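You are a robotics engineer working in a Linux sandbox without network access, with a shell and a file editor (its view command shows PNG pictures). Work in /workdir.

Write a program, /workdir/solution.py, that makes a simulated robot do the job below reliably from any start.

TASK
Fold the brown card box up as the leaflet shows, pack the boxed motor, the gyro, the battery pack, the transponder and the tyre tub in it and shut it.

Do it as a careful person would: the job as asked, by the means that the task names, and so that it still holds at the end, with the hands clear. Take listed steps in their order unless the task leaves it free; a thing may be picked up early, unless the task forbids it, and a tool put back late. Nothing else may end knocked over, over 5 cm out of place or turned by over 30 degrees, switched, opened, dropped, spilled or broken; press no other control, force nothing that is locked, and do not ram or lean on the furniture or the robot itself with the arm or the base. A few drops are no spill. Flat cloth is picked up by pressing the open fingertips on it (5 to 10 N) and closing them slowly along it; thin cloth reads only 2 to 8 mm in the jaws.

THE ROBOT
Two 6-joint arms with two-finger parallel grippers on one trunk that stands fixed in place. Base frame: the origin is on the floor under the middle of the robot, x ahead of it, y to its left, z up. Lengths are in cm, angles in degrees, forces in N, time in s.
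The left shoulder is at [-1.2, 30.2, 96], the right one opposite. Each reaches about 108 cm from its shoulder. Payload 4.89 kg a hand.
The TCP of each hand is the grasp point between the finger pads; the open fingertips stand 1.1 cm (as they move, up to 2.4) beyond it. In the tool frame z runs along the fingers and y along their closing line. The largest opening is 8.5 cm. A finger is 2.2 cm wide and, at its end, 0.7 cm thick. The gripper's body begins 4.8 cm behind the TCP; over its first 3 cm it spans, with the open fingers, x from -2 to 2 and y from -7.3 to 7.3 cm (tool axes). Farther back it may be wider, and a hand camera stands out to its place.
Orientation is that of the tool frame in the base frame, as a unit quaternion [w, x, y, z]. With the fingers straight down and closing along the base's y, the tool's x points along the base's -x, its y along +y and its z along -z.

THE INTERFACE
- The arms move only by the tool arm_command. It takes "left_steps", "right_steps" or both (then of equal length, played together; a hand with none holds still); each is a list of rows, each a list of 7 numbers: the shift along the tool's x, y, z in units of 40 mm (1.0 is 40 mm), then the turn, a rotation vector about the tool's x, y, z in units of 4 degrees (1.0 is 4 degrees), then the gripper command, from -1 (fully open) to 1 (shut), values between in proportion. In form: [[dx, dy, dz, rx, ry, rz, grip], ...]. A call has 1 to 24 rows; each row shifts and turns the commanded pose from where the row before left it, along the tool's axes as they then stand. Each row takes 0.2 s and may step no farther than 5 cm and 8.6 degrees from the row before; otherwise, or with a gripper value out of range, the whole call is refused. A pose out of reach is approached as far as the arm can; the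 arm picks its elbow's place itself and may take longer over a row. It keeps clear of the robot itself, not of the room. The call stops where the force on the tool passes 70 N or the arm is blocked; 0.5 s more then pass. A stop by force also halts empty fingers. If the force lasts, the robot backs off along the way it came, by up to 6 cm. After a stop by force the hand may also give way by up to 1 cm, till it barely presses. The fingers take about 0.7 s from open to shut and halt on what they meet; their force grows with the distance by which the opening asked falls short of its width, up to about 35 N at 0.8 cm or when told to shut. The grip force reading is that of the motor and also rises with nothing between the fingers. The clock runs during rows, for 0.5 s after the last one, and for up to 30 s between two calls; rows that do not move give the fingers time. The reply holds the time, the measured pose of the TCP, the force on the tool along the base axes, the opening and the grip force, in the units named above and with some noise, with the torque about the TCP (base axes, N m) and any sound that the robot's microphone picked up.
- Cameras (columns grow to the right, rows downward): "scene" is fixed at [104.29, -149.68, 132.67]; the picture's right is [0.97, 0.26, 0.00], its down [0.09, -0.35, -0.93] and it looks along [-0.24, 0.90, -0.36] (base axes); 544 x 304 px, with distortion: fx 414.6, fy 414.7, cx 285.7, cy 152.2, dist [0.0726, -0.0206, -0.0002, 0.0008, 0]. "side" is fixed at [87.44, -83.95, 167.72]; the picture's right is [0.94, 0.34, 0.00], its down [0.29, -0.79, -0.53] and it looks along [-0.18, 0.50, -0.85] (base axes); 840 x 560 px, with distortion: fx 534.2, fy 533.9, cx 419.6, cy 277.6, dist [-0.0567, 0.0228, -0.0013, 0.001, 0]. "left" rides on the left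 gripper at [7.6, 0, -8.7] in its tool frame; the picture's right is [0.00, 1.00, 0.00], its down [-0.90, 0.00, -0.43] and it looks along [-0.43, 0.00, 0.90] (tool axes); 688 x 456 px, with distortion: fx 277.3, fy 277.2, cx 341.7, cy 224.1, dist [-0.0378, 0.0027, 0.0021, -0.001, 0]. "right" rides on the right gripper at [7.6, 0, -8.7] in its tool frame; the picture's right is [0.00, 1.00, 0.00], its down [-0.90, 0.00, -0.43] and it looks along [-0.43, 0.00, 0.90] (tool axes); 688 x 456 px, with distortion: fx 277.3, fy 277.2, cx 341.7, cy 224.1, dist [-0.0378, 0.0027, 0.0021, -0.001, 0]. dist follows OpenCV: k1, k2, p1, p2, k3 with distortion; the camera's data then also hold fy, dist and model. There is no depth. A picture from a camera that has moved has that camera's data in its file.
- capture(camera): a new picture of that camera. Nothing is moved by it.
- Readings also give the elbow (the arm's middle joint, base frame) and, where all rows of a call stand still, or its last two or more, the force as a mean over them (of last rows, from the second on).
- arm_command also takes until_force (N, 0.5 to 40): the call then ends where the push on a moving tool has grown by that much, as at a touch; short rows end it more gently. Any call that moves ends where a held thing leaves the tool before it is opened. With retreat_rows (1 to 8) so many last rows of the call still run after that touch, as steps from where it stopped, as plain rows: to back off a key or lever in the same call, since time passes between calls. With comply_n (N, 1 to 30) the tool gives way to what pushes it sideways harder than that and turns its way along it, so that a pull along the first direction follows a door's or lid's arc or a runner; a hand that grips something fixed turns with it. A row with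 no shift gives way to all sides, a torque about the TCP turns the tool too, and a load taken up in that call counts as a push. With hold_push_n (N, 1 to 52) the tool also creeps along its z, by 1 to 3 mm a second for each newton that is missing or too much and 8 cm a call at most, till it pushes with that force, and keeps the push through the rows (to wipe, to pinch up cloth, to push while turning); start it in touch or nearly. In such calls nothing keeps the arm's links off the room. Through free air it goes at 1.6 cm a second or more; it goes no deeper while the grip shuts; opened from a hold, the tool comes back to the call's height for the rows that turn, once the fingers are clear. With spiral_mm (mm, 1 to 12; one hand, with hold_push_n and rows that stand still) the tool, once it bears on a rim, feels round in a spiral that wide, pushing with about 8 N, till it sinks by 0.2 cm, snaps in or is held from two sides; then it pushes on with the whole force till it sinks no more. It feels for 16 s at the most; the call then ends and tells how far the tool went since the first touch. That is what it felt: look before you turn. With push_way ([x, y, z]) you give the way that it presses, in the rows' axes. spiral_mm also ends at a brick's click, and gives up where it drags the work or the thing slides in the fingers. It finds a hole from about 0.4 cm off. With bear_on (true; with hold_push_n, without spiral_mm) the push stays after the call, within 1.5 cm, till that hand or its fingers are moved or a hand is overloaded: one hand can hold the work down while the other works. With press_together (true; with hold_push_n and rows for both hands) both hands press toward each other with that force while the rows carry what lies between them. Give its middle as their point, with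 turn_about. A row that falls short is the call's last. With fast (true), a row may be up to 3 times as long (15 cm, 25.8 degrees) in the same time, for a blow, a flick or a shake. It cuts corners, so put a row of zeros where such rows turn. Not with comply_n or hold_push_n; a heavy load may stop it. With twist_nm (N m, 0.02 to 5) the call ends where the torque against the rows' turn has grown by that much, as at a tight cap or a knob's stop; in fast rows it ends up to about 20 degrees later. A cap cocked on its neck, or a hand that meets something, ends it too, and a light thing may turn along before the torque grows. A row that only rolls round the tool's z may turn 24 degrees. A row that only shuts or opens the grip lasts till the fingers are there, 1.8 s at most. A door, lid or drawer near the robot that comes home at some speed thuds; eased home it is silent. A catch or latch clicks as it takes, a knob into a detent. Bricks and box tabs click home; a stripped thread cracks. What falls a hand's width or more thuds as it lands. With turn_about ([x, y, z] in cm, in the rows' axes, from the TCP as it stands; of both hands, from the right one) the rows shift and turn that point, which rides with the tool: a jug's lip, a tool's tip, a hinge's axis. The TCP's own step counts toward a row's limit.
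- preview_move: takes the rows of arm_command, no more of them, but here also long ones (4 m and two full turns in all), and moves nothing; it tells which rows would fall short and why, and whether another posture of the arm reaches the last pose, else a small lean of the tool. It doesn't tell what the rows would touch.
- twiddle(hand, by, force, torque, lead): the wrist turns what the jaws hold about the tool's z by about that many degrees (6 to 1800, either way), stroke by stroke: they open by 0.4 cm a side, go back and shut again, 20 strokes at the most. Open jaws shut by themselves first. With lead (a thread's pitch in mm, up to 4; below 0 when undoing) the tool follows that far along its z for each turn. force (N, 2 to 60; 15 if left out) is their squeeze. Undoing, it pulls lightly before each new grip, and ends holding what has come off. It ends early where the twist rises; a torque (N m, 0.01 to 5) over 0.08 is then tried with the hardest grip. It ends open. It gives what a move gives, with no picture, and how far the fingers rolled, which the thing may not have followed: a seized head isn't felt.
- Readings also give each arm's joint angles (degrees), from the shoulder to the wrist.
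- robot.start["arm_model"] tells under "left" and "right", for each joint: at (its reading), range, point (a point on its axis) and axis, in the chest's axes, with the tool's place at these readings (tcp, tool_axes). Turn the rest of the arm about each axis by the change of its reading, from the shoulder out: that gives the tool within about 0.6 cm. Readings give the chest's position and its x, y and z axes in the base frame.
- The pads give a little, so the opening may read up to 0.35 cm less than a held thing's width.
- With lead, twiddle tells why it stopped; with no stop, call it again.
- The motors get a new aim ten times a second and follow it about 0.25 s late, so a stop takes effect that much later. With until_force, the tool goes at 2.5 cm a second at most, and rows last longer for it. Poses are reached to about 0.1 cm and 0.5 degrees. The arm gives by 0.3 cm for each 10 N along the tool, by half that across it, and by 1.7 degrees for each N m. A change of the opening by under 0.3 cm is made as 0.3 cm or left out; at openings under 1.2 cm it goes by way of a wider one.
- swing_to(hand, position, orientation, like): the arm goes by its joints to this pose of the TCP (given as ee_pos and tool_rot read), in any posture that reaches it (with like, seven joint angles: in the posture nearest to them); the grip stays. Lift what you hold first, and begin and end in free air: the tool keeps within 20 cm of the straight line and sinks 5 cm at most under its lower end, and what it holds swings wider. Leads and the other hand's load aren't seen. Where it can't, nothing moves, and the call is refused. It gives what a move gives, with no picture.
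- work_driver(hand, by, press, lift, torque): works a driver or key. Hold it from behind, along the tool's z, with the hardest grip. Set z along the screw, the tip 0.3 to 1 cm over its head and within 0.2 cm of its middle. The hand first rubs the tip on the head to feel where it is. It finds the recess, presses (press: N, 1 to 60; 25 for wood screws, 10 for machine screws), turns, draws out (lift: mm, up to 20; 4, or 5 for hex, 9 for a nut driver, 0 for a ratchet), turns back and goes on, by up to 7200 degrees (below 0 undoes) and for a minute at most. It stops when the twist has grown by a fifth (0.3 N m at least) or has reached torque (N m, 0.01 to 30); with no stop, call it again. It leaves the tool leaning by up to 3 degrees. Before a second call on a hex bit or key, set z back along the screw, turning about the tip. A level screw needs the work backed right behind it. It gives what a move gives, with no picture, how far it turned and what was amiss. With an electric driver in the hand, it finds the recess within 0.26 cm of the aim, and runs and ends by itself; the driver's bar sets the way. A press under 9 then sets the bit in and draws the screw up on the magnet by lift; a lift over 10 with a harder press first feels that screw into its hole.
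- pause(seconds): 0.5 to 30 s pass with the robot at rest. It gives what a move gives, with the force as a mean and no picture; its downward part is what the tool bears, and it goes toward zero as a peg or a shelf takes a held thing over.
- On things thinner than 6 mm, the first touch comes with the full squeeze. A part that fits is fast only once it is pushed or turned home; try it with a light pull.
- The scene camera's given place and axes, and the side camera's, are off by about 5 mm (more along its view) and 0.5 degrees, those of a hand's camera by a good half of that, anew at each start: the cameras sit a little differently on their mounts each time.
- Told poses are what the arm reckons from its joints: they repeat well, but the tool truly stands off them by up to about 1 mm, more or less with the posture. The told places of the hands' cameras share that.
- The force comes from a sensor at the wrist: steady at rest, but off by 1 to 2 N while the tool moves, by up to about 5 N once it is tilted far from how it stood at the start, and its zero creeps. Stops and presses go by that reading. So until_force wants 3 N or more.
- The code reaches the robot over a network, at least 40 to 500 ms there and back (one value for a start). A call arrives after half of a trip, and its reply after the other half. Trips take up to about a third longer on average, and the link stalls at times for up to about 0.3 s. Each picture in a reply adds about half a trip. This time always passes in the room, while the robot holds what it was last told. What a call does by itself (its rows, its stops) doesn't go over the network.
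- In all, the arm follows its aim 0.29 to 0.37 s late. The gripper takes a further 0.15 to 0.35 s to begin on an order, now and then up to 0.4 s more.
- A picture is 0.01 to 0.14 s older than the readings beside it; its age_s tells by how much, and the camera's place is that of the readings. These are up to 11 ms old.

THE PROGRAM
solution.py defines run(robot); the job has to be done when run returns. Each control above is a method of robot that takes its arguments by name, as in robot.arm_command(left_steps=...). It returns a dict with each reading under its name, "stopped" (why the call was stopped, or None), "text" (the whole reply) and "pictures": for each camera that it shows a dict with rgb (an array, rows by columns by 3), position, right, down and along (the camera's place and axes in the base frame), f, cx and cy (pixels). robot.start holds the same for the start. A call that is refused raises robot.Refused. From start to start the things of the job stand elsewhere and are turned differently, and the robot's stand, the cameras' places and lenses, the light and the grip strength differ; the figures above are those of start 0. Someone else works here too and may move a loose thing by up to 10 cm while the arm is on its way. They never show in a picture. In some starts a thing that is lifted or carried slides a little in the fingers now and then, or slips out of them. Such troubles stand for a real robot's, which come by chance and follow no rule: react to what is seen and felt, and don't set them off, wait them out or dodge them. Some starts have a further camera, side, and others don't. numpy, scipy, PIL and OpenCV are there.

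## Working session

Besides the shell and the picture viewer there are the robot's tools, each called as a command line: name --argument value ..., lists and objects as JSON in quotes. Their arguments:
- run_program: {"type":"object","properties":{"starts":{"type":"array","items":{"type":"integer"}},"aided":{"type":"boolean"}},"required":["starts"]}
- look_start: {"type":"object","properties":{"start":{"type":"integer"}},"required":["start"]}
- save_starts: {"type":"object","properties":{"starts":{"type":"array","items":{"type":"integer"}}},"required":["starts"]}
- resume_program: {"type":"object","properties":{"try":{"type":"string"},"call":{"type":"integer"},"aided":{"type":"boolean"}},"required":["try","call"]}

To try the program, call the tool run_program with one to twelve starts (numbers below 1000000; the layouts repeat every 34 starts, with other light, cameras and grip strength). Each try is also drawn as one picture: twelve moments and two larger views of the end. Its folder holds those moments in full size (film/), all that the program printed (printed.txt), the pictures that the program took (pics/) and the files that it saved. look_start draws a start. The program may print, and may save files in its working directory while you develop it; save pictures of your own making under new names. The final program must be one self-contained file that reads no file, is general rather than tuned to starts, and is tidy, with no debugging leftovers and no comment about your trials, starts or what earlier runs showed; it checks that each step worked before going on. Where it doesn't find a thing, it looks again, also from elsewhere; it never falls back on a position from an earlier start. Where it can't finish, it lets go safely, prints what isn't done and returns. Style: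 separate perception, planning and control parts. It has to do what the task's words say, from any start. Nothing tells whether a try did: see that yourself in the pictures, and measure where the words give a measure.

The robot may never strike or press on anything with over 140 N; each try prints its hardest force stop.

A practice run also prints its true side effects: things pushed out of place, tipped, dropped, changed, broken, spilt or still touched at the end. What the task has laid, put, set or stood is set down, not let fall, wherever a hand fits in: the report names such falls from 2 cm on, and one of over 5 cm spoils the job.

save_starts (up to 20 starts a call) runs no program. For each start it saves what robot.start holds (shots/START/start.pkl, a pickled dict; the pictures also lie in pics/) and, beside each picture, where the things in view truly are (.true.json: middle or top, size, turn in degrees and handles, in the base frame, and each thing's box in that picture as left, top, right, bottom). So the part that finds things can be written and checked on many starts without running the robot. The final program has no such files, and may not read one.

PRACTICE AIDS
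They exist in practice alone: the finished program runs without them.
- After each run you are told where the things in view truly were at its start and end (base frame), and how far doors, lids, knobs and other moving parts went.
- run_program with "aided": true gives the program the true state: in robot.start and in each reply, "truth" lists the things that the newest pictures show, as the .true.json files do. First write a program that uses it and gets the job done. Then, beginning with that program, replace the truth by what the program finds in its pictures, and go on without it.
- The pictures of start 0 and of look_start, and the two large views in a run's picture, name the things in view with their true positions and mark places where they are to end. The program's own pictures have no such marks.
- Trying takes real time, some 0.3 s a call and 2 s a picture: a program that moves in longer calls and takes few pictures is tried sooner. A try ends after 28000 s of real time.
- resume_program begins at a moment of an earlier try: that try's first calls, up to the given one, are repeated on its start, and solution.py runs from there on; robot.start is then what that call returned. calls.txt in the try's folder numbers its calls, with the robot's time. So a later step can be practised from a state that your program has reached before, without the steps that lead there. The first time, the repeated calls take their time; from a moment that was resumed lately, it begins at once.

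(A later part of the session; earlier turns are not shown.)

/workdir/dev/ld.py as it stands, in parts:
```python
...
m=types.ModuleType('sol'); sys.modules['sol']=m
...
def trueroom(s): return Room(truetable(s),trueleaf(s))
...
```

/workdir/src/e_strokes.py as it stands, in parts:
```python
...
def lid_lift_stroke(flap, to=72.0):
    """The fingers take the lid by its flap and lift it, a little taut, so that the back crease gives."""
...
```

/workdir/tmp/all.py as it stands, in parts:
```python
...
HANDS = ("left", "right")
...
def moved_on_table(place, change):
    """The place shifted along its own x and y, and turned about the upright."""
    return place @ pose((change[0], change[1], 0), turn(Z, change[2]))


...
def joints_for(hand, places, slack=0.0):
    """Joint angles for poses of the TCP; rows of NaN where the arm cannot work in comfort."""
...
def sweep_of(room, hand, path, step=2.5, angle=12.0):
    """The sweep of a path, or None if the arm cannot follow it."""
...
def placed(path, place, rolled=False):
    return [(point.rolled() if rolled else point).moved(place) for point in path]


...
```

```bash
cd /workdir && cat src/h_job.py dev/fake.py dev/ld.py dev/sub.py
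```

```text
# ======================================================================================
# The job
# ======================================================================================

TRIES = 5
FOLD_TOLERANCE = 16.0
WIDE_VIEWS = [(25, 22), (72, 22)]
CLOSE_VIEWS = [(86, 32), (14, 32), (86, 12), (14, 12), (50, 14)]


class Job:
    """Keeps what is known of the box and the parts, and takes the steps one by one."""

    def __init__(self, robot):
        self.arms = Arms(robot)
        self.first_pictures = [Picture(camera, shot) for camera, shot in robot.start["pictures"].items() if camera != "side"]
        self.hands = Hands(self.arms, find_room(self.first_pictures))
        self.mounts = {}
        self.box = None
        self.loose, self.packed = {}, {}
        self.steps = [*FOLDING, SHUTTING]

    @property
    def room(self):
        return self.hands.room

    def about(self, without=None):
        """The blocks that the box and the parts take up."""
        places = {**self.loose, **{part: self.box.place @ place for part, place in self.packed.items()}}
        return (self.box.blocks() if self.box else []) + [part.block(place) for part, place in places.items() if part != without]

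    def left_undone(self):
        titles = [step.title for step in self.steps]
        return titles[:-1] + [f"pack the {part.name}" for part in PARTS if part not in self.packed] + titles[-1:]

    def do_all(self):
        self.persist(self.settle_in)
        while self.steps[0] is not SHUTTING:
            self.persist(self.fold)
        self.persist(lambda: self.make_room(self.steps))
        for _ in range(3 * len(PARTS)):
            if self.loose:
                self.persist(self.pack_next)
        if self.loose:
            raise Trouble("the parts do not go into the box")
        self.persist(self.shut)

    def persist(self, action):
        """Does the action; after a mishap, draws back, looks the table over and tries again."""
        for attempt in range(TRIES):
            try:
                if attempt or self.box is None:
                    self.survey()
                return action()
            except Trouble as trouble:
                print(f"Mishap: {trouble}.")
                self.hands.withdraw()
        raise Trouble(f"no success in {TRIES} tries")

    # ---- looking -----------------------------------------------------------------------

    def look(self, camera):
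        return Picture(camera, self.arms.look(camera), self.mounts.get(camera, np.eye(4)))

    def view(self, target, distance, **options):
        """A list with a picture of the target from about this distance; empty if no camera gets there."""
        blocks = self.about() + [block(self.room.table, (0, 0, 0), (Room.LENGTH, Room.DEPTH, 3))]
        hand = self.hands.go_to_view(target, distance, blocks, **options)
        return [self.look(hand)] if hand else []

    def view_box(self, distance=40.0, **options):
        dots = self.box.dots()
        return self.view((dots.min(0) + dots.max(0)) / 2, distance, **options)

    def survey(self):
        """Looks the table over for the leaflet, the box and the loose parts, and looks closer while one is missing."""
        table, folds = self.room.table, self.box.folds if self.box else {}
        pictures = [picture for spot in WIDE_VIEWS for picture in self.view(carry(table, (*spot, 0)), 52, wide=table[:3, 0])]
        if self.box is None:
            self.hands.room = find_room(self.first_pictures + pictures)
        elif pictures:
            self.room.leaflet = find_leaflet(pictures, table)
        wanted, places, box = [part for part in PARTS if part not in self.packed], {}, None
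        for spot in [*CLOSE_VIEWS, None]:
            box = box or find_box(pictures, self.room, folds)
            if box and self.box is None:
                box, _ = calibrate([picture for picture in self.first_pictures if picture.camera in HANDS] + pictures,
                                   self.room, box, self.mounts)
            self.box = box or self.box
            places.update(find_parts(pictures, self.room, [part for part in wanted if part not in places]))
            self.loose.update(places)
            if box and len(places) == len(wanted):
                return
            if spot:
                pictures += self.view(carry(table, (*spot, 0)), 36)
        raise Trouble("cannot find " + ", ".join(["the box"] * (not box) + [part.name for part in wanted if part not in places]))

    def track(self, hand):
        """Takes up the box's place from this hand's picture; it has to be near where it was."""
        box = track_box([self.look(hand)], self.room, self.box)
        if box is None or max(np.divide(gap(box.place, self.box.place), (1.5, 4.0))) > 1:
            raise Trouble("the box is not where it was")
        self.box = box

    def check_fold(self, step, hand):
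        """Sees that the panel has come to rest where it should, with a second look if the first leaves doubt."""
        expected, pictures = self.box.folded(step.result), [self.look(hand)]
        for _ in range(2):
            angle = fold_angle(pictures, self.room, expected, step.panel)
            if abs(angle - step.result[step.panel]) < FOLD_TOLERANCE:
                self.box = expected
                return
            pictures += self.view_box(30.0)
        self.box = self.box.folded({step.panel: angle})
        raise Trouble(f"the {step.panel} stands at {angle:.0f} degrees")

    # ---- making room -------------------------------------------------------------------

    def settle_in(self):
        """Brings the blank to where it can be folded, and has each camera see it from two sides to learn its error."""
        self.make_room(self.steps)
        pictures = []
        for hand in HANDS:
            pictures += self.view_box(34.0, hands=[hand])
            pictures += self.view_box(34.0, hands=[hand], unlike=[self.arms.place(hand)])
        self.box, seen = calibrate(pictures, self.room, self.box, self.mounts)
        if not seen:
            raise Trouble("the box is not where it was")

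    def make_room(self, steps):
        """Slides the box to where the steps can be done, or as many as possible, and takes the parts out of the way."""
        plans = (plan_place(self.room, self.box, steps[:count]) for count in sorted({len(steps), max(1, len(steps) - 1), 1})[::-1])
        goal, taken = next(filter(None, plans), (None, None))
        if goal is None:
            raise Trouble(f"no place on the table leaves room to {steps[0].title}")
        for _ in range(6):
            if max(np.divide(gap(self.box.place, goal), (1.0, 2.5))) < 1:
                break
            route = plan_route(self.room, self.box, goal)
            slide = plan_slide(self.room, self.box, route)
            if slide is None:
                raise Trouble("no hand can slide the box")
            self.clear_away(joined(taken, slide.balls), card_balls(self.box, route))
            self.slide(slide)
        self.clear_away(taken, card_balls(self.box, [self.box.place]))

    def in_the_way(self, part, taken):
        return room_around(self.loose[part][:3, 3], taken)[0] < 0.3

    def clear_away(self, work, card):
        """Parks the parts that lie where the hands will work, or that the card would come up to."""
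        for part, place in list(self.loose.items()):
            now, nearest = (room_around(place[:3, 3], (card[0][:count], card[1]))[0] for count in (1, None))
            if self.in_the_way(part, work) or nearest < min(now - 0.7, 1.0):
                transfer = self.plan_parking(part, joined(work, card))
                if transfer is None:
                    raise Trouble(f"the {part.name} cannot be taken out of the way")
                self.move_part(transfer)

    def plan_parking(self, part, taken):
        start, others = self.loose[part], [place for each, place in self.loose.items() if each != part]
        return plan_transfer(self.room, part, start, parking_places(self.room, start, taken, others), self.about(without=part))

    def slide(self, slide):
        hand, (_, *path, above) = slide.hand, slide.path
        self.hands.bring(hand, slide.path, self.about())
        self.track(hand)
        if is_locked(self.box):
            self.arms.follow(hand, path[:1], step=1.5)
            self.arms.grip(hand, 0.0)
            self.arms.follow(hand, [point.opened(0.0) for point in path], step=1.0, angle=3, wait=2)
            self.arms.grip(hand, above.width)
        else:
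            self.hands.bear_down(hand, path[0], SLIDE_FORCE)
            depth = (self.arms.aim[hand].place - path[0].place)[2, 3]
            self.arms.follow(hand, [point.shifted(depth * Z) for point in path], step=1.5, angle=6, wait=2)
        self.arms.follow(hand, [above], step=2.5)
        self.box = self.box.at(shifted(self.box.place, (path[-1].place - path[0].place)[:3, 3]))
        box = find_box(self.view_box(), self.room, self.box.folds)
        if box is None:
            raise Trouble("the box is not seen after it was slid")
        self.box = box

    # ---- folding -----------------------------------------------------------------------

    def take_up(self, step):
        """Holds the card down, and brings the other hand to the start of the step's path."""
        team = plan_step(self.room, self.box, step, self.hands.hold)
        if team is None or any(self.in_the_way(part, team.balls) for part in self.loose):
            self.make_room(self.steps)
            team = plan_step(self.room, self.box, step)
        if team is None:
            raise Trouble(f"the hands have no room to {step.title}")
        holder, hold = other(team.hand), team.hold.moved(self.box.place)
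        if not self.hands.holds(holder, hold):
            self.hands.let_go()
            self.hands.bring(holder, [hold.shifted(HOLD_APPROACH * Z), hold], self.about())
            self.track(holder)
            self.hands.take_hold(holder, team.hold.moved(self.box.place))
        if not self.hands.try_travel(team.hand, placed(step.path, self.box.place, team.rolled)[0], self.about()):
            raise Trouble(f"the {team.hand} arm has no free way")
        self.track(team.hand)
        self.arms.follow(team.hand, placed(step.path, self.box.place, team.rolled)[:2], step=2.5, wait=2)
        self.arms.settle(team.hand)
        return team

    def fold(self):
        step = self.steps[0]
        team, arms = self.take_up(step), self.arms
        place, stroke = self.box.place, step.stroke if step.crease else step.stroke[2:]
        if step.crease and self.box.folds.get(step.panel, 0) < 10:
            place = self.hands.lift_edge(team.hand, step.crease, place, team.rolled, step.press)
        arms.follow(team.hand, placed(stroke, place, team.rolled), step=step.pace, angle=3, wait=2)
        if step is LOCKING:
            thickness = arms.width(team.hand)
            arms.grip(team.hand, 3.0)
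            arms.follow(team.hand, [arms.aim[team.hand].shifted(FREE_HEIGHT * Z)], step=2.5, wait=2)
            if not 0.6 < thickness < 1.25:
                raise Trouble("the front wall did not close up")
        self.check_fold(step, team.hand)
        self.steps.pop(0)

    # ---- packing and shutting ----------------------------------------------------------

    def move_part(self, transfer, into_box=False):
        """Takes a part from the table to the transfer's goal, or back if that turns out not to be free."""
        part, hand, hands = transfer.part, transfer.hand, self.hands
        hands.bring(hand, transfer.approach() + transfer.carriage(), self.about())
        seen = find_part(self.look(hand), self.room, part)
        start = seen and part.matched(seen[0], transfer.start)
        if not seen or max(np.divide(gap(start, transfer.start), (2.0, 20.0))) > 1:
            raise Trouble(f"the {part.name} is not where it was")
        transfer.start = self.loose[part] = start
        hands.take_part(transfer)
        *way, _ = transfer.carriage()
        hands.carry_part(hand, way)
        try:
            if into_box:
                slot = np.linalg.inv(self.box.place) @ transfer.goal
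                self.track(hand)
                transfer.goal = self.box.place @ slot
            *_, above, down = transfer.carriage()
            hands.carry_part(hand, [above])
            hands.set_down(hand, down)
        except Trouble:
            hands.carry_part(hand, way[:0:-1])
            hands.set_down(hand, way[0])
            raise
        self.loose[part] = transfer.goal
        seen = find_part(self.look(hand), self.room, part, transfer.goal[2, 3] - self.room.top)
        if not seen or gap(seen[0], transfer.goal)[0] > 1.8:
            raise Trouble(f"the {part.name} is not seen where it was put")
        self.loose[part] = seen[0]
        if into_box:
            self.packed[part] = np.linalg.inv(self.box.place) @ self.loose.pop(part)

    def pack_next(self):
        """Packs one more part, the round one last, or else brings one to where a hand can take it better."""
        parts = [part for part in self.loose if not part.is_round] or list(self.loose)
        parts.sort(key=lambda part: gap(self.loose[part], self.box.place)[0])
        for part in parts:
            transfer = plan_transfer(self.room, part, self.loose[part], slot_places(self.box, part), self.about(without=part))
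            if transfer:
                return self.move_part(transfer, into_box=True)
        for part in parts:
            transfer = self.plan_parking(part, card_balls(self.box, [self.box.place]))
            if transfer:
                return self.move_part(transfer)
        raise Trouble(f"no hand can take the {parts[0].name}")

    def shut(self):
        team = self.take_up(SHUTTING)
        self.arms.follow(team.hand, placed(SHUTTING.stroke[2:], self.box.place, team.rolled), step=SHUTTING.pace, angle=4, wait=2)
        self.hands.hold = None
        self.arms.move({hand: placed(path, self.box.place) for hand, path in team.together.items()}, step=0.35, angle=2, wait=8)
        self.check_fold(SHUTTING, team.hand)
        self.steps.pop(0)


def run(robot):
    job = Job(robot)
    try:
        job.do_all()
        job.hands.withdraw()
        print("The box is folded, packed and shut.")
    except (Trouble, robot.Refused) as trouble:
        print(f"Stopped: {trouble}. Not done: {'; '.join(job.left_undone())}.")
import sys,pickle,time,os; os.environ.setdefault('OMP_NUM_THREADS','1'); os.environ.setdefault('OPENBLAS_NUM_THREADS','1')
exec(open('/workdir/dev/ld.py').read())
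class Fake:
    class Refused(Exception): pass
    def __init__(s,start):
        s.start=pickle.load(open(f'/workdir/shots/{start}/start.pkl','rb')); s.t=0; s.calls=0; s.pics=0; s.room=trueroom(start); t=truth(start)
        s.T={h:pose(s.start[h+'_ee_pos'],Rotation.from_quat(np.roll(s.start[h+'_tool_rot'],-1)).as_matrix()) for h in HANDS}
        s.w={h:8.5 for h in HANDS}; P=lambda n:pose([*t[n]['centre'][:2],74],turn(Z,t[n]['yaw']))
        s.box=P('brown card box'); s.parts={p:P(p.name) for p in PARTS}; s.held={}; s.extra={h:np.zeros(3) for h in HANDS}; s.thick=0; s.sliding=None; s.log=[]
    def tip(s,h): return carry(s.T[h],tip_length(s.w[h])*Z)
    def rep(s,stopped=None):
        r=dict(stopped=stopped,text='',clock=s.t)
        for h,T in s.T.items():
            q=joints_for(h,[T],slack=12)[0]; assert not np.isnan(q).any(),(h,T)
            r.update({h+'_ee_pos':T[:3,3].copy(),h+'_tool_rot':np.roll(Rotation.from_matrix(T[:3,:3]).as_quat(),1),h+'_width':s.held[h][2] if h in s.held else s.w[h],
              h+'_force':[0,0,0],h+'_joint angles':[*q[:2],0,*q[2:]],h+'_grasp_force':0})
        return r
    def arm_command(s,left_steps=None,right_steps=None,until_force=None,**kw):
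        s.calls+=1
        for h,rows in(('left',left_steps),('right',right_steps)):
            if not rows: continue
            assert len(rows)<=24
            for r in rows:
                r=np.array(r); assert np.linalg.norm(r[:3])*4<=5 and np.linalg.norm(r[3:6])*4<=8.6,r
                s.T[h]=s.T[h]@pose(r[:3]*4,Rotation.from_rotvec(np.radians(r[3:6]*4)).as_matrix()); s.w[h]=(1-r[6])*4.25
                if h in s.held and s.w[h]>.5:
                    p,M,_=s.held.pop(h)
                    if p: Q=s.T[h]@M; s.parts[p]=pose([*Q[:2,3],74],turn(Z,bearing(Q[:3,0])))
                elif h not in s.held and s.w[h]<.1:
                    for p,Q in s.parts.items():
                        if np.linalg.norm(s.tip(h)-Q[:3,3]-Z)<1.8: s.held[h]=(p,np.linalg.inv(s.T[h])@Q,3.)
                    b=carry(np.linalg.inv(s.box),s.tip(h))
                    if np.linalg.norm(b[:2]-(0,-7))<.6 and b[2]<3.2: s.held[h]=(None,None,.93)
            n=len(rows)
        s.t+=.2*n+.8
        return s.rep()
    def capture(s,camera): s.pics+=1; return dict(text='',pictures={camera:None})
def fake_run(start,verbose=False):
    f=Fake(start); saved=dict(m.__dict__); J=m.Job; H=m.Hands; keep=(J.slide,J.move_part,J.take_up,H.lift_edge,m.Arms.press); log=f.log
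    class Pic:
        def __init__(s,c,*a): s.camera=c
    m.Picture=Pic; m.find_room=lambda p:f.room; m.find_leaflet=lambda *a:f.room.leaflet
    m.find_box=lambda p,r,folds:Box(f.box,folds) if p else None; m.track_box=lambda p,r,b:b.at(f.box); m.calibrate=lambda p,r,b,mo:(log.append(f'cal{len(p)}') or b,True)
    m.find_part=lambda p,r,part,l=0:(shifted(f.parts[part],l*Z),.1); m.fold_angle=lambda p,r,b,n:b.folds[n]
    H.lift_edge=lambda s,h,c,place,r,p:place; m.Arms.press=lambda *a,**k:True
    def slide(s,sl):
        a,b=sl.path[1].place,sl.path[-2].place; M=b@np.linalg.inv(a); old=f.box
        new=M@f.box if is_locked(s.box) else pose(f.box[:3,3]+.74*(b-a)[:3,3],turn(Z,.38*bearing(M[:3,0]))@f.box[:3,:3])
        def fb(p,r,folds): f.box=new; return Box(new,folds) if p else None
        m.find_box=fb; keep[0](s,sl); r=rel(f.room.table,new); log.append(f'S{sl.hand[0]}{r[0]:.0f},{r[1]:.0f},{wrapped(r[2]-90):.0f}')
    def move_part(s,t,into_box=False):
        r=rel(f.room.table,t.goal); lean=np.degrees(np.arccos(-t.grasp.place[2,2]))
        log.append(f"{t.part.name[:3]}{t.hand[0].upper()}{lean:.0f}h{t.height:.0f}"+('' if into_box else f'>{r[0]:.0f},{r[1]:.0f}')); keep[1](s,t,into_box)
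    def take_up(s,st):
        t=keep[2](s,st); log.append(t.hand[0]+'%.0f'%(np.degrees(np.arccos(min(1,-t.hold.place[2,2])))/10)); return t
    J.slide,J.move_part,J.take_up=slide,move_part,take_up
    m.print=lambda t:log.append('['+t[:90]+']') if 'folded, p' not in t else log.append('OK')
    t=time.time()
    try: m.run(f)
    finally:
        J.slide,J.move_part,J.take_up,H.lift_edge,m.Arms.press=keep; m.__dict__.update(saved)
        print(start,' '.join(log),f'| sim {f.t:.0f} calls {f.calls} pics {f.pics} cpu {time.time()-t:.0f}',flush=True)
if __name__=='__main__':
    for a in eval(sys.argv[1]): fake_run(a)
import sys,types,pickle,time,glob,json,os
os.environ.setdefault('OMP_NUM_THREADS','1')
sys.path.insert(0,'/workdir/dev')
import numpy as np, cv2
from vis import truth,loadpic
m=types.ModuleType('sol'); sys.modules['sol']=m
exec(compile('\n\n'.join(open(f).read() for f in sorted(glob.glob('/workdir/src/*.py'))),'/workdir/tmp/all.py','exec'),m.__dict__)
open('/workdir/tmp/all.py','w').write('\n\n'.join(open(f).read() for f in sorted(glob.glob('/workdir/src/*.py'))))
from sol import *
np.set_printoptions(precision=2,suppress=True,linewidth=200)
def startpics(s,side=False):
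    d=pickle.load(open(f'/workdir/shots/{s}/start.pkl','rb'))
    return [Picture(c,p) for c,p in d['pictures'].items() if side or c!='side']
D={1:10,3:10,9:10,16:10,23:5,26:5}
def truetable(s): s%=34; return pose(74*Z,turn(Z,0 if s in(4,11,26,28) else -45))@pose([20,15+D.get(s,0),0])
def trueleaf(s):
    l=truth(s%34).get("card box leaflet")
    if not l: return truetable(s)@pose((50,34.8,0))
    R=turn(Z,l['yaw']); c=np.array([*l['centre'][:2],74.])
    return pose(c,R)@pose((0,-7.2,0))
def trueroom(s): return Room(truetable(s),trueleaf(s))
def runpics(run,first=1,last=9999):
    out=[]
    for f in sorted(glob.glob(f'/workdir/runs/{run}/pics/[0-9][0-9][0-9]*_*.png')):
        n,c=os.path.basename(f)[:-4].split('_')[:2]
        if first<=int(n)<=last: p=Picture(c,loadpic(f)); p.n=int(n); out.append(p)
    return out
def rel(A,B):
    M=np.linalg.inv(A)@B; return np.array([M[0,3],M[1,3],bearing(M[:3,0])])
def sub(f,*pairs):
    f='/workdir/src/'+f; s=open(f).read()
    for a,b in zip(pairs[::2],pairs[1::2]):
        assert s.count(a)==1,(f,a,s.count(a)); s=s.replace(a,b)
    open(f,'w').write(s)
def between(f,a,b,new):
    f='/workdir/src/'+f; s=open(f).read(); i=s.index(a); j=s.index(b,i+1) if b else len(s)
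    open(f,'w').write(s[:i]+new+s[j:])
```

```bash
cd /workdir && cat src/d_perception.py
```

```text
# ======================================================================================
# Perception
# ======================================================================================

CARD_WARMTH = 0.41


class Picture:
    """A camera's picture; mount is what the camera stands off the place that the robot tells."""

    def __init__(self, camera, shot, mount=np.eye(4)):
        self.camera, self.rgb = camera, np.asarray(shot["rgb"], np.float32)
        axes = Rotation.from_matrix(np.column_stack([shot["right"], shot["down"], shot["along"]])).as_matrix()
        self.told = pose(shot["position"], axes)
        self.place = self.told @ mount
        self.lens = np.array([[shot["f"], 0, shot["cx"]], [0, shot.get("fy", shot["f"]), shot["cy"]], [0, 0, 1]])
        self.distortion = np.array(shot.get("dist", np.zeros(5)), float)
        self.tone = np.log(cv2.GaussianBlur(self.rgb, (0, 0), 0.8) + 6)
        red, green, blue = np.moveaxis(self.tone, -1, 0)
        self.warmth, self.lit = 2 * red - green - blue, self.tone.max(-1) > np.log(75)

    @property
    def eye(self):
        return self.place[:3, 3]

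    def project(self, points, place=None):
        """The pixels of points in the base frame; NaN for those far outside the view."""
        place = self.place if place is None else place
        x, y, depth = np.moveaxis((points - place[:3, 3]) @ place[:3, :3], -1, 0)
        depth = np.where((depth > 1) & (x * x + y * y < 5 * depth * depth), depth, np.nan)
        x, y = x / depth, y / depth
        k1, k2, p1, p2, k3 = self.distortion
        square = x * x + y * y
        scale = 1 + square * (k1 + square * (k2 + square * k3)) + 2 * (p1 * y + p2 * x)
        return np.stack([x * scale + p2 * square, y * scale + p1 * square], -1) * self.lens.diagonal()[:2] + self.lens[:2, 2]

    def on_level(self, pixels, height):
        """Where the rays through pixels meet the level plane at this height."""
        flat = cv2.undistortPoints(np.float64(pixels).reshape(-1, 1, 2), self.lens, self.distortion)[:, 0]
        rays = np.column_stack([flat, np.ones(len(flat))]) @ self.place[:3, :3].T
        return self.eye + rays * ((height - self.eye[2]) / np.minimum(rays[:, 2:], -1e-3))

    def over_table(self, room, height=0.0):
        """Which pixels look at the table top, and not at the leaflet."""
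        rows, columns = self.lit.shape
        grid = np.stack(np.meshgrid(np.arange(2, columns, 4), np.arange(2, rows, 4)), -1)
        points = self.on_level(grid, room.top + height)
        sheet = hidden(self.eye, points, room.fixtures()[1:])
        mask = ((room.inside(points) > 0.5) & ~sheet).reshape(grid.shape[:2])
        return cv2.resize(np.uint8(mask), (columns, rows), interpolation=cv2.INTER_NEAREST) > 0

    def table_warmth(self, region):
        """The table's warmth, from the two humps that it and the card make among the region's pixels."""
        bins = np.arange(-0.6, 1.4, 0.01)
        counts = np.histogram(self.warmth[region & self.lit], bins)[0] + 1e-3
        humps = np.sqrt(np.convolve(counts, cv2.getGaussianKernel(31, 4)[:, 0], "same"))
        pairs = humps + np.roll(humps, -round(CARD_WARMTH * 100))
        return bins[np.argmax(pairs * np.exp(-(bins[:-1] - 0.18) ** 2 / 0.5))]

    def colour(self, room):
        """Each pixel's colour against the table's, as a complex number: its angle is the hue, its size the vividness."""
        region = self.over_table(room)
        plain = region & self.lit & (np.abs(self.warmth - self.table_warmth(region)) < 0.08)
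        colour = self.warmth + 1j * 3 ** 0.5 * (self.tone[..., 1] - self.tone[..., 2])
        return colour - colour[plain].mean() if plain.sum() > 200 else colour * 0

    def cardness(self, room):
        """1 where the card lies before the table, -1 on the bare table, and 0 where it cannot be told."""
        region = self.over_table(room)
        share = (self.warmth - self.table_warmth(region)) / CARD_WARMTH
        return np.float32(np.clip(4 * share - 2, -1, 1) * (region & self.lit & (share > -1) & (share < 2.6)))


def sample(image, pixels):
    """The image's values at pixels; NaN outside it."""
    flat = np.float32(np.nan_to_num(pixels, nan=-9)).reshape(-1, 2)
    padded = np.resize(flat, (len(flat) // 1000 + 1, 1000, 2))
    values = cv2.remap(np.float32(image), padded, None, cv2.INTER_LINEAR, borderValue=(np.nan,) * 4)
    return values.reshape(-1, *image.shape[2:])[:len(flat)].reshape(*pixels.shape[:-1], *image.shape[2:])


def hidden(eye, points, blocks, short=0.0):
    """Which points lie behind one of the blocks, by more than short, when seen from eye."""
    result = np.zeros(len(points), bool)
    ends = 1 - short / np.linalg.norm(points - eye, axis=1)
    for place, half in blocks:
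        start, rays = (eye - place[:3, 3]) @ place[:3, :3], (points - eye) @ place[:3, :3] + 1e-12
        first, second = (-half - start) / rays, (half - start) / rays
        enters, leaves = np.minimum(first, second).max(1), np.maximum(first, second).min(1)
        result |= (enters < leaves) & (enters > 0) & (enters < ends)
    return result


def across(picture, points, directions):
    """The pixels of points on edges, and the picture's directions across these edges."""
    pixels = picture.project(points)
    along = picture.project(points + 0.1 * directions) - pixels
    return pixels, along[..., ::-1] * (1, -1) / (np.linalg.norm(along, axis=-1, keepdims=True) + 1e-9)


def contrast(picture, points, directions):
    """How plainly an edge runs through each point, from 0 to 1; NaN where the point is not in sight."""
    pixels, normals = across(picture, points, directions)
    tones = sample(picture.tone, pixels[..., None, :] + np.arange(-2.5, 3)[:, None] * normals[..., None, :])
    steps = np.abs(tones[..., 2:, :] - tones[..., :-2, :]).max((-1, -2))
    return np.where(tones.max((-1, -2)) > np.log(60), np.tanh(steps / 0.25), np.nan)


def nearest_drop(image, pixels, normals, reach):
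    """Along each normal, where the image falls off most steeply, and by how much."""
    offsets = np.arange(-reach - 2, reach + 2.1, 0.5)
    values = sample(image, pixels[:, None] + offsets[:, None] * normals[:, None])
    drops = np.nan_to_num(values[:, :-6] - values[:, 6:])
    weights = np.maximum(drops - 0.6 * drops.max(1, keepdims=True), 0)
    weights *= np.abs(np.arange(drops.shape[1]) - drops.argmax(1)[:, None]) <= 4
    found = weights @ offsets[3:-3] / (weights.sum(1) + 1e-9)
    return pixels + found[:, None] * normals, drops.max(1)


def best_place(place, points, scores, spans, steps):
    """Of the places on a grid of shifts and turns about place, that where the points score best."""
    along, aside, angles = (np.linspace(-span, span, 1 + 2 * round(span / step)) for span, step in zip(spans, steps))
    shifts = np.array(list(itertools.product(along, aside, [0])))
    best = (-np.inf, None)
    for angle in angles:
        found = scores(carry(place, shifts.reshape(-1, *[1] * (points.ndim - 1), 3) + points @ turn(Z, angle).T))
        if found.max() > best[0]:
            best = (found.max(), (*shifts[found.argmax(), :2], angle))
    return moved_on_table(place, best[1])


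# ---- the table and the leaflet ---------------------------------------------------------

def paleness(picture):
    return picture.tone[..., 1] - 0.8 * picture.warmth


def find_table(pictures):
    """The table's frame, from the pale rectangle of its size that stands out best in a view from above."""
    span = np.arange(-160.0, 161.0)
    points = np.stack([*np.meshgrid(span, span), np.full((len(span),) * 2, TABLE_HEIGHT)], -1)
    rims = np.zeros(points.shape[:2])
    for picture in pictures:
        pixels = picture.project(points)
        seen = np.where(sample(picture.lit, pixels) > 0.9, sample(paleness(picture), pixels), np.nan)
        slopes = np.nan_to_num(np.gradient(seen))
        slopes /= np.linalg.norm(slopes, axis=0) + 0.1
        rims -= np.gradient(slopes[0], axis=0) + np.gradient(slopes[1], axis=1)
    best = (-np.inf, None)
    for angle in np.arange(-180.0, 180.0):
        turned = cv2.warpAffine(rims, cv2.getRotationMatrix2D((160, 160), angle, 1), rims.shape)
        scores = cv2.boxFilter(turned, -1, (int(Room.LENGTH), int(Room.DEPTH)), anchor=(0, 0))[160:210, 80:220]
        row, column = np.unravel_index(scores.argmax(), scores.shape)
        if scores.max() > best[0]:
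            best = (scores.max(), pose(TABLE_HEIGHT * Z, turn(Z, angle)) @ pose((column - 80.5, row - 0.5, 0)))
    return refine_table(pictures, best[1])


def refine_table(pictures, table):
    """Fits the table's front edge and ends as the cameras above the table top show them."""
    corners = [(0, 0, 0), (Room.LENGTH, 0, 0), (Room.LENGTH, Room.DEPTH, 0), (0, Room.DEPTH, 0)]
    rim, directions = border(corners, 1.0)
    outward = np.cross(directions, Z)
    for reach in (14, 6, 3):
        marks = []
        for picture in pictures:
            behind = ((carry(np.linalg.inv(table), picture.eye) - rim) * outward).sum(1) < 0
            used = behind & (outward[:, 1] < 0.5) & (outward[:, 0] < 0.5)
            pixels, normals = across(picture, carry(table, rim[used]), directions[used] @ table[:3, :3].T)
            found, drops = nearest_drop(paleness(picture), pixels, -normals, reach)
            fine = (drops > 0.2) & (sample(picture.lit, found - 3 * normals) > 0.5)
            marks.append((picture, rim[used][fine], found[fine], normals[fine]))

        def misfit(change):
            return np.concatenate([change / 20, *(
                np.nan_to_num(((picture.project(carry(moved_on_table(table, change), points)) - found) * normals).sum(1))
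                for picture, points, found, normals in marks)])

        table = moved_on_table(table, least_squares(misfit, np.zeros(3), loss="cauchy", f_scale=reach / 3).x)
    return table


def find_leaflet(pictures, table):
    """The foot of the leaflet: a sheet, whiter than the table, that leans toward the wall."""
    width, height = Room.LEAFLET_SIZE
    rim, directions = border([(-width / 2, 0, 0), (width / 2, 0, 0), (width / 2, 0, height), (-width / 2, 0, height)], 1.5)
    margin = np.cross(directions, -Y)
    sheet = np.stack([rim - 0.6 * margin, rim + 0.9 * margin])[:, rim[:, 2] < 12] @ turn(X, -Room.LEAFLET_LEAN).T
    foot = table @ pose((Room.LENGTH / 2, 0.68 * Room.DEPTH, 0))
    paper = [np.where(picture.lit, np.clip(-picture.colour(Room(table, foot)).imag / 0.15, 0, 1), np.nan)
             for picture in pictures]

    def scores(points):
        pairs = [sample(image, picture.project(points)) for picture, image in zip(pictures, paper)]
        return sum(np.nan_to_num(pair[:, 0] - pair[:, 1]).sum(1) for pair in pairs)

    for spans, steps in (((26, 8, 12), (1.3, 1.0, 3.0)), ((1.5, 1.5, 3), (0.5, 0.3, 1.0))):
        foot = best_place(foot, sheet, scores, spans, steps)
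    return foot


def find_room(pictures):
    table = find_table(pictures)
    return Room(table, find_leaflet(pictures, table))


# ---- the box ---------------------------------------------------------------------------

def card_scores(pictures, images):
    """Scores rows of points by how many of them are seen on card rather than on the bare table."""
    def scores(points):
        return sum(np.nan_to_num(sample(image, picture.project(points))).sum(-1) for picture, image in zip(pictures, images))
    return scores


def outline_marks(picture, cardness, box, reach):
    """Points of the box that stand out against the table, with the pixels at which the picture shows them."""
    motions, covered, rims = box.motions(), np.zeros(cardness.shape, np.uint8), []
    for name, panel in PANELS.items():
        points, directions = panel.rim
        faces = carry(motions[name], np.stack([points - CREASE_HEIGHT * Z, points + CREASE_HEIGHT * Z]))
        pixels, normals = across(picture, faces, directions @ motions[name][:3, :3].T)
        rims.append((faces, pixels, normals[0]))
        known = pixels[np.isfinite(pixels).all(-1)]
        if len(known):
            cv2.fillConvexPoly(covered, cv2.convexHull(np.int32(16 * known)), 1, shift=4)
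    faces, pixels, normals = (np.concatenate(column, -2) for column in zip(*rims))
    normals *= np.sign(sample(covered, pixels.mean(0) - 5 * normals) - sample(covered, pixels.mean(0) + 5 * normals))[:, None]
    outer = np.int64(((pixels[1] - pixels[0]) * normals).sum(1) > 0), np.arange(len(normals))
    points, pixels = faces[outer], pixels[outer]
    found, _ = nearest_drop(picture.warmth, pixels, normals, reach)
    fine = ((sample(covered, pixels + 2 * normals) < 0.5) & (sample(cardness, found + 3.5 * normals) < -0.5)
            & (sample(cardness, found - 4 * normals) > 0.5))
    return carry(np.linalg.inv(box.place), points[fine]), found[fine], normals[fine]


def fit_box(pictures, images, box, mounts=None):
    """Moves the box till its outline lies on the pictures'; returns it and how many points bear it out.

    With mounts, a dict by camera, the cameras' own errors are fitted too, and written into it.
    """
    cameras = sorted({picture.camera for picture in pictures}) if mounts is not None else []
    spread = np.array([1.0, 1.0, 2.0, 1.0] + [0.3] * 6 * len(cameras))
    change, start = np.zeros(len(spread)), box.place

    def mounts_after(change):
        return {camera: pose(error[:3], Rotation.from_rotvec(error[3:], degrees=True).as_matrix())
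                for camera, error in zip(cameras, change[4:].reshape(-1, 6))}

    def misfit(change):
        place, errors, parts = moved_on_table(start, change), mounts_after(change), [change / spread / 2]
        for picture, (points, found, normals) in zip(pictures, marks):
            pixels = picture.project(carry(place, points), picture.told @ errors[picture.camera] if cameras else None)
            parts.append((((pixels - found) * normals).sum(1) + change[3]) / (1 + 0.7 * points[:, 2]))
        return np.nan_to_num(np.concatenate(parts))

    for reach in (24, 12, 5, 3):
        marks = [outline_marks(picture, image, box, reach) for picture, image in zip(pictures, images)]
        fit = least_squares(misfit, change, loss="cauchy", f_scale=reach / 3)
        change, box = fit.x, box.at(moved_on_table(start, fit.x))
        if cameras:
            mounts.update(mounts_after(change))
            for picture in pictures:
                picture.place = picture.told @ mounts[picture.camera]
    return box, int((np.abs(fit.fun[len(change):]) < 1.5).sum())


def box_is_seen(pictures, images, box):
    """Whether the pictures show card, and hardly any bare table, where the box is taken to be."""
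    seen = np.concatenate([sample(image, picture.project(box.dots())) for picture, image in zip(pictures, images)])
    return (seen > 0.5).sum() > max(20, 12 * (seen < -0.5).sum())


def track_box(pictures, room, box):
    """The box as the pictures show it near its last place, or None if it is not there."""
    images = [picture.cardness(room) for picture in pictures]
    box, support = fit_box(pictures, images, box)
    return box if support > 12 and box_is_seen(pictures, images, box) else None


def calibrate(pictures, room, box, mounts):
    """Fits the box and the hand cameras' errors together; returns the box and whether the pictures bear it out."""
    images, fitted = [picture.cardness(room) for picture in pictures], {}
    box, support = fit_box(pictures, images, box, fitted)
    seen = support > 100 and box_is_seen(pictures, images, box)
    if seen:
        mounts.update(fitted)
    return box, seen


def find_box(pictures, room, folds):
    """The box with these folds, wherever it is on the table, or None."""
    images = [picture.cardness(room) for picture in pictures]
    scores, dots = card_scores(pictures, images), Box(np.eye(4), folds).dots()
    middle = (dots.min(0) + dots.max(0)) / 2 * (1, 1, 0)
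    place = best_place(room.table @ pose((Room.LENGTH / 2, 0.38 * Room.DEPTH, 0)), dots[::2] - middle, scores,
                       (42, 18, 180), (3, 3, 10))
    fits = []
    for angle in (0, 180):
        near = best_place(moved_on_table(place, (0, 0, angle)), dots - middle, scores, (4, 4, 10), (0.8, 0.8, 2))
        fits.append(fit_box(pictures, images, Box(near @ pose(-middle), folds)))
    box, support = max(fits, key=lambda fit: fit[1])
    return box if support > 40 and box_is_seen(pictures, images, box) else None


def fold_scores(pictures, room, box, name, angles):
    """For each angle of the crease, how well the pictures bear out the panel and all that hangs on it."""
    moving, scores = hanging_on(name), np.zeros(len(angles))
    images = [picture.cardness(room) for picture in pictures]
    for index, angle in enumerate(angles):
        folded = box.folded({name: angle})
        motions, blocks = folded.motions(), folded.blocks()
        edges = np.concatenate([carry(motions[each], PANELS[each].free_rim[0]) for each in moving])
        along = np.concatenate([PANELS[each].free_rim[1] @ motions[each][:3, :3].T for each in moving])
        dots = np.concatenate([carry(motions[each], PANELS[each].dots) for each in moving])
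        for picture, image in zip(pictures, images):
            plain = np.where(hidden(picture.eye, edges, blocks, 0.8), np.nan, contrast(picture, edges, along))
            bare = sample(image, picture.project(dots)) < -0.5
            scores[index] += np.nansum(plain - 0.45) / len(edges) - bare.mean()
    return scores


def fold_angle(pictures, room, box, name):
    """The angle at which the pictures show the panel folded."""
    angles = np.arange(-30.0 if "ear" in name else 0.0, 112, 2)
    return angles[fold_scores(pictures, room, box, name, angles).argmax()]


# ---- the parts -------------------------------------------------------------------------

def colour_blobs(picture, room, part):
    """The pixels of each patch of the part's colour that stands by itself over the table."""
    colour, region = picture.colour(room), picture.over_table(room, part.size[2] / 2)
    hue = np.angle(colour, deg=True) % 360
    region &= (hue > part.hues[0]) & (hue < part.hues[1]) & (picture.tone.max(-1) > np.log(45))
    likeness = (colour * np.exp(-1j * np.radians(np.mean(part.hues)))).real
    pixels_per_cm = picture.lens[0, 0] / (picture.eye[2] - room.top)
    joint, ring = (cv2.getStructuringElement(cv2.MORPH_ELLIPSE, (3 + 2 * int(reach * pixels_per_cm),) * 2)
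                   for reach in (0.35, 0.9))
    for share in (1.0, 0.6):
        mask = region & (likeness > share * part.vividness)
        _, labels, stats, _ = cv2.connectedComponentsWithStats(cv2.dilate(np.uint8(mask), joint))
        areas = stats[:, cv2.CC_STAT_AREA] / pixels_per_cm ** 2
        for label in np.flatnonzero((areas > 2) & (areas < 90)):
            patch = labels == label
            around = (cv2.dilate(np.uint8(patch), ring) > 0) & ~patch
            if (picture.lit & (likeness < 0.45 * np.median(likeness[patch & mask])))[around].mean() > 0.75:
                yield np.argwhere(patch & mask)[:, ::-1]


def find_part(picture, room, part, level=0.0):
    """The place of the part's foot and by how much it may be off, or None."""
    ways = np.array([heading(angle)[:2] for angle in range(0, 360, 15)])
    best = (None, np.inf)
    for blob in colour_blobs(picture, room, part):
        extent = (blob @ ways.T).max(0)
        middle = picture.on_level(blob.mean(0), room.top + level + part.size[2] / 2)[0]
        scale = np.dot(middle - picture.eye, picture.place[:3, 2]) / picture.lens[0, 0]
        start = pose((*middle[:2], room.top + level))

        def misfit(change):
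            pixels = picture.project(carry(moved_on_table(start, change), part.corners))
            return np.nan_to_num((pixels @ ways.T).max(0) - extent, nan=99) * scale

        for angle in (0, 45, 90, 135):
            fit = least_squares(misfit, (0, 0, angle), x_scale=(1, 1, 20), max_nfev=20)
            doubt = np.sqrt(np.mean(fit.fun ** 2)) + scale
            if doubt < min(best[1], 0.5 + 1.5 * scale):
                best = (moved_on_table(start, fit.x), doubt)
    return best if np.isfinite(best[1]) else None


def find_parts(pictures, room, parts):
    """The places of those parts that the pictures show, each from the picture that shows it best."""
    sightings = {part: list(filter(None, (find_part(picture, room, part) for picture in pictures))) for part in parts}
    return {part: min(seen, key=lambda sighting: sighting[1])[0] for part, seen in sightings.items() if seen}
```

```bash
cd /workdir && grep -n "def lid_lift_stroke" -A32 runs/036_start0/solution.py | head -80; grep -n "def raise_lid_stroke" -A14 runs/036_start0/solution.py; cat runs/036_start0/printed.txt | tail -30
```

```text
505:def lid_lift_stroke(flap, to=42.0):
506-    """The fingers take the lid by its flap and lift it, a little taut, so that the back crease gives."""
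507-    def holding(angle, width=0.0):
508-        slope = angle + flap - 0.2 * angle
509-        tip = (FLAP_Y - WALL_Y + min(0.12, angle / 30)) * heading(angle) + 1.8 * heading(slope)
510-        return fingertip_at(BACK_CREASE.origin + tip[0] * Y + (tip[1] + CREASE_HEIGHT) * Z,
511-                            -Y * cos(slope) - Z * sin(slope), Y, width)
512-
513-    def drawn_back(point, by):
514-        return point.shifted(-by * point.place[:3, 2])
515-
516-    rest = sprung_back(to)
517-    return [drawn_back(holding(0, 4.0), 5.0).shifted(4 * Z), drawn_back(holding(0, 4.0), 4.0), holding(0, 4.0),
518-            holding(0), holding(0), *(holding(angle) for angle in np.linspace(0, to, 8)), holding((to + rest) / 2),
519-            holding(rest), holding(rest, 4.0), holding(rest, 4.0), drawn_back(holding(rest, 4.0), 6.0)]
520-
521-
522-def on_flap(lid, flap, radius, lean=15.0, off=0.0):
523-    """The shut fingers, leaning forward, with their inner edge on the flap's outer face."""
524-    edge = flap_point(90, lid, flap, radius) + off * heading(lid + flap)[:2]
525-    return FRONT_CREASE.shut_fingers(np.array([-2 * WALL_Y - edge[0], edge[1]]) + PAD_HALF_WIDTH * heading(-lean)[:2], lean)
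526-# ======================================================================================
527-# Planning: which hand does what, and how it gets there
528-# ======================================================================================
529-
530-ENOUGH_ROOM = 2.5
531-LEAST_ROOM = 0.6
532-HOLD_APPROACH = 9.0
533-
534-
535-@dataclass
536-class Sweep:
537-    """A path of one arm with the space that it takes."""
486:def raise_lid_stroke(to=30.0, lean=35.0):
487-    """The shut fingers wedge under the lid's edge, stand the back wall up and bend the lid forward."""
488-    def under(angle, ahead=0.0):
489-        edge = BACK_CREASE.face(angle, BACK_CREASE.length)
490-        return BACK_CREASE.shut_fingers(edge + (ahead, 0) + PAD_HALF_WIDTH * heading(-lean)[:2]
491-                                        - 2.0 * heading(90 - lean)[:2], lean)
492-
493-    up = [under(angle) for angle in (14, 25, 35, 45, 55)] + [on_lid(back, 0, 11.5) for back in (66, 78, 90)]
494-    over = [on_lid(90, lid, 11.5) for lid in np.linspace(0, to, 4)[1:]]
495-    back = [on_lid(back, lid, 11.0, lean=tilt) for back, lid, tilt in ((75, 22, 35), (60, 14, 40), (45, 8, 48))]
496-    return [under(14, 2.5).shifted(8 * Z + 3 * Y), under(14, 2.5), *up, *over, *back, on_lid(42, 6, 15.5, 48, off=2.0)]
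497-
498-
499-def flap_point(back, lid, flap, radius):
500-    """The point of the flap's outer face at this radius from its crease, in the plane of the back crease."""
  box [ 63.7 -24.1  74. ] 41.8 {'left back ear': 88, 'right back ear': 91, 'lid flap': 56, 'left lid wing': 92, 'right lid wing': 92, 'left side': 89, 'right side': 89}
13 left tip[ 0.04 21.32 14.62] err[ 0.03 -0.17 -0.04] F[ 1.6 -3.  -4.2] w0.29
     >> [36, 9, 47, None, None] shift [-0.  -0.   0.1] 0.2 0
18 left tip[ 0.03 27.4  14.08] err[ 0.02 -0.1   0.03] F[ 0.8  0.6 -0.5] w4.0
     >> [12, 0, 52, None, None] shift [ 0.07 -0.07  0.1 ] 0.2 0
17 left tip[-0.03 23.96 13.03] err[-0.04 -0.03  0.11] F[ 0.6  2.6 -1.3] w0.0
     >> [38, 8, 52, None, None] shift [ 0.07 -0.07  0.1 ] 0.2 0
  box [ 63.8 -24.1  74. ] 41.7 {'lid flap': 52, 'wall top': 83, 'inner wall': 96, 'lid': 8, 'front wall': 90, 'left back ear': 89, 'left side': 89, 'right back ear': 91, 'right side': 89}
hold right tip[ 0.03 -7.79  5.3 ] err[ 0.04 -0.2   1.31] F[-4.   0.6 29.9] w0.0
7 left tip[0.05 2.6  9.68] err[0.05 0.03 0.04] F[-0.1  3.3  1. ] w0.0
     >> [90, 48, 52, 92, 92] shift [ 0.07 -0.07  0.4 ] 0.3 2
     >> [90, 46, 52, 92, 92] shift [ 0.1  -0.49  0.1 ] 0.3 0
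2 left tip[0.08 1.64 8.36] err[ 0.09 -0.02  0.05] F[1.  2.7 2.6] w0.0
     >> [90, 60, 52, 92, 92] shift [ 0.11 -0.63  0.1 ] 0.3 0
clear 6.012324261126919
4 right tip[ 0.   -8.57  8.22] err[ 0.01 -0.05 -0.  ] F[-0.3 -1.6  0.6] w0.0
     >> [90, 60, 89, 92, 92] shift [ 0.11 -0.63  0.1 ] 0.3 0
7 right tip[ 0.02 -6.98  7.39] err[ 0.03 -0.07  0.01] F[-1.3 -2.4  0.7] w0.0
     >> [90, 61, 111, 92, 92] shift [ 0.11 -0.63  0.1 ] 0.3 0
 left tip[0.08 1.68 8.33] err[0.08 0.01 0.02] F[0.7 3.7 0.9] w0.0
 right tip[ 0.02 -7.18  6.53] err[ 0.03 -0.08 -0.03] F[-0.9 -1.6  0.4] w0.0
     >> [90, 64, 111, 92, 92] shift [ 0.11 -0.63  0.1 ] 0.3 0
 right tip[ 0.02 -7.27  5.64] err[ 0.03 -0.04 -0.08] F[-0.4 -1.8  0.6] w0.0
     >> [90, 68, 111, 92, 92] shift [ 0.11 -0.63  0.1 ] 0.3 0
     >> [90, 72, 65, 92, 92] shift [ 0.11 -0.63  0.1 ] 0.3 0
4 left tip[0.09 0.95 6.25] err[0.09 0.1  0.79] F[ 1.1  5.9 14.2] w0.0
     >> [90, 86, 36, 92, 92] shift [ 0.04 -0.71  0.1 ] 0.3 0
6 left tip[ 0.09  0.9  12.1 ] err[ 0.09 -0.01  0.05] F[ 0.7  1.7 -1. ] w0.0
     >> [86, 75, 62, 92, 92] shift [ 0.05 -0.85  0.1 ] 0.3 0
     >> [86, 75, 62, 92, 92] shift [ 0.05 -0.85  0.1 ] 0.3 0
```

```bash
cd /workdir && cat > tmp/t1.py <<'E'
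exec(open('/workdir/dev/ld.py').read())
room=trueroom(0)
for to in (42,55,72):
    path=m.lid_lift_stroke(56,to)
    for x,v,yaw in ((44,12,15),(44,9,15),(50,12,0),(40,12,25)):
        place=moved_on_table(room.table,(x,v,yaw))
        out=[]
        for hand in HANDS:
            for r in (False,True):
                p=placed(path,place,r); j=joints_for(hand,[q.place for q in p])
                sw=sweep_of(room,hand,p)
                out.append((hand[0],int(r),''.join('x' if np.isnan(a[0]) else '.' for a in j),None if sw is None else round(sw.room,1)))
        print(to,x,v,yaw,out)
p=m.lid_lift_stroke(56,72)
for q in p: print(q.place[:3,3],q.place[:3,2],q.width)
E
python tmp/t1.py
```

```text
42 44 12 15 [('l', 0, '......................', np.float64(-4.6)), ('l', 1, '............xxxx......', None), ('r', 0, 'xxxxxxxxxx...........x', None), ('r', 1, 'xxxxxxxxxx...........x', None)]
42 44 9 15 [('l', 0, '......................', np.float64(-4.6)), ('l', 1, '...........xxxxx......', None), ('r', 0, 'xxxxxxxx..............', None), ('r', 1, 'xxxxxxxx..............', None)]
42 50 12 0 [('l', 0, 'xxxxxxxxxxxxxxxxxxxxxx', None), ('l', 1, 'xxxxxxxxxxxxxxxxxxxxxx', None), ('r', 0, 'xxxxxxxxxxxx....xxxxxx', None), ('r', 1, 'xxxxxxxxxxxx....xxxxxx', None)]
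42 40 12 25 [('l', 0, '......................', np.float64(-4.6)), ('l', 1, '.........xxxxxxxxxxxxx', None), ('r', 0, 'xxxxxxxx..............', None), ('r', 1, 'xxxxxxxx..............', None)]
55 44 12 15 [('l', 0, '......................', np.float64(-4.6)), ('l', 1, '...........xxxxx......', None), ('r', 0, 'xxxxxxxxx.............', None), ('r', 1, 'xxxxxxxxx.............', None)]
55 44 9 15 [('l', 0, '......................', np.float64(-4.6)), ('l', 1, '...........xxxxxxxxxxx', None), ('r', 0, 'xxxxxxxx..............', None), ('r', 1, 'xxxxxxxx..............', None)]
55 50 12 0 [('l', 0, 'xxxxxxxxxxxxxxxxxxxxxx', None), ('l', 1, 'xxxxxxxxxxxxxxxxxxxxxx', None), ('r', 0, 'xxxxxxxxxxx.....xxxxxx', None), ('r', 1, 'xxxxxxxxxxx.....xxxxxx', None)]
55 40 12 25 [('l', 0, '......................', np.float64(-4.6)), ('l', 1, '.........xxxxx.xxxxxxx', None), ('r', 0, 'xxxxxxxx..............', None), ('r', 1, 'xxxxxxxx..............', None)]
72 44 12 15 [('l', 0, '..............x.......', None), ('l', 1, '..........xxxxxxxxxxxx', None), ('r', 0, 'xxxxxxxxx.............', None), ('r', 1, 'xxxxxxxxx.............', None)]
72 44 9 15 [('l', 0, '..............x.......', None), ('l', 1, '..........xxxxxxxxxxxx', None), ('r', 0, 'xxxxxxxx..............', None), ('r', 1, 'xxxxxxxx..............', None)]
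72 50 12 0 [('l', 0, 'xxxxxxxxxxxxxxxxxxxxxx', None), ('l', 1, 'xxxxxxxxxxxxxxxxxxxxxx', None), ('r', 0, 'xxxxxxxxxx............', None), ('r', 1, 'xxxxxxxxxx............', None)]
72 40 12 25 [('l', 0, '......................', np.float64(-4.6)), ('l', 1, '........xxxx....xxxxxx', None), ('r', 0, 'xxxxxxxx..............', None), ('r', 1, 'xxxxxxxx..............', None)]
[ 0.   31.37 11.67] [-0.   -0.56 -0.83] 4.0
[ 0.   30.82  6.84] [-0.   -0.56 -0.83] 4.0
[ 0.   28.58  3.53] [-0.   -0.56 -0.83] 4.0
[ 0.   28.67  3.66] [-0.   -0.56 -0.83] 0.0
[ 0.   28.67  3.66] [-0.   -0.56 -0.83] 0.0
[ 0.   28.67  3.66] [-0.   -0.56 -0.83] 0.0
[ 0.   28.67  3.66] [-0.   -0.56 -0.83] 0.0
[ 0.   28.67  3.66] [-0.   -0.56 -0.83] 0.0
[ 0.   27.96  7.36] [-0.   -0.43 -0.9 ] 0.0
[ 0.   26.49 10.88] [-0.   -0.3  -0.95] 0.0
[ 0.   24.41 14.09] [-0.   -0.16 -0.99] 0.0
[ 0.  21.8 16.9] [-0.   -0.02 -1.  ] 0.0
[ 0.   18.73 19.23] [ 0.    0.12 -0.99] 0.0
[ 0.   15.29 20.99] [ 0.    0.27 -0.96] 0.0
[ 0.   11.58 22.12] [ 0.    0.4  -0.92] 0.0
[ 0.   17.72 19.83] [ 0.    0.17 -0.99] 0.0
[ 0.   22.88 15.86] [-0.   -0.08 -1.  ] 0.0
[ 0.   22.87 15.69] [-0.   -0.08 -1.  ] 4.0
[ 0.   22.87 15.69] [-0.   -0.08 -1.  ] 4.0
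[ 0.   22.87 15.69] [-0.   -0.08 -1.  ] 4.0
[ 0.   22.87 15.69] [-0.   -0.08 -1.  ] 4.0
[ 0.   23.32 21.68] [-0.   -0.08 -1.  ] 4.0
```

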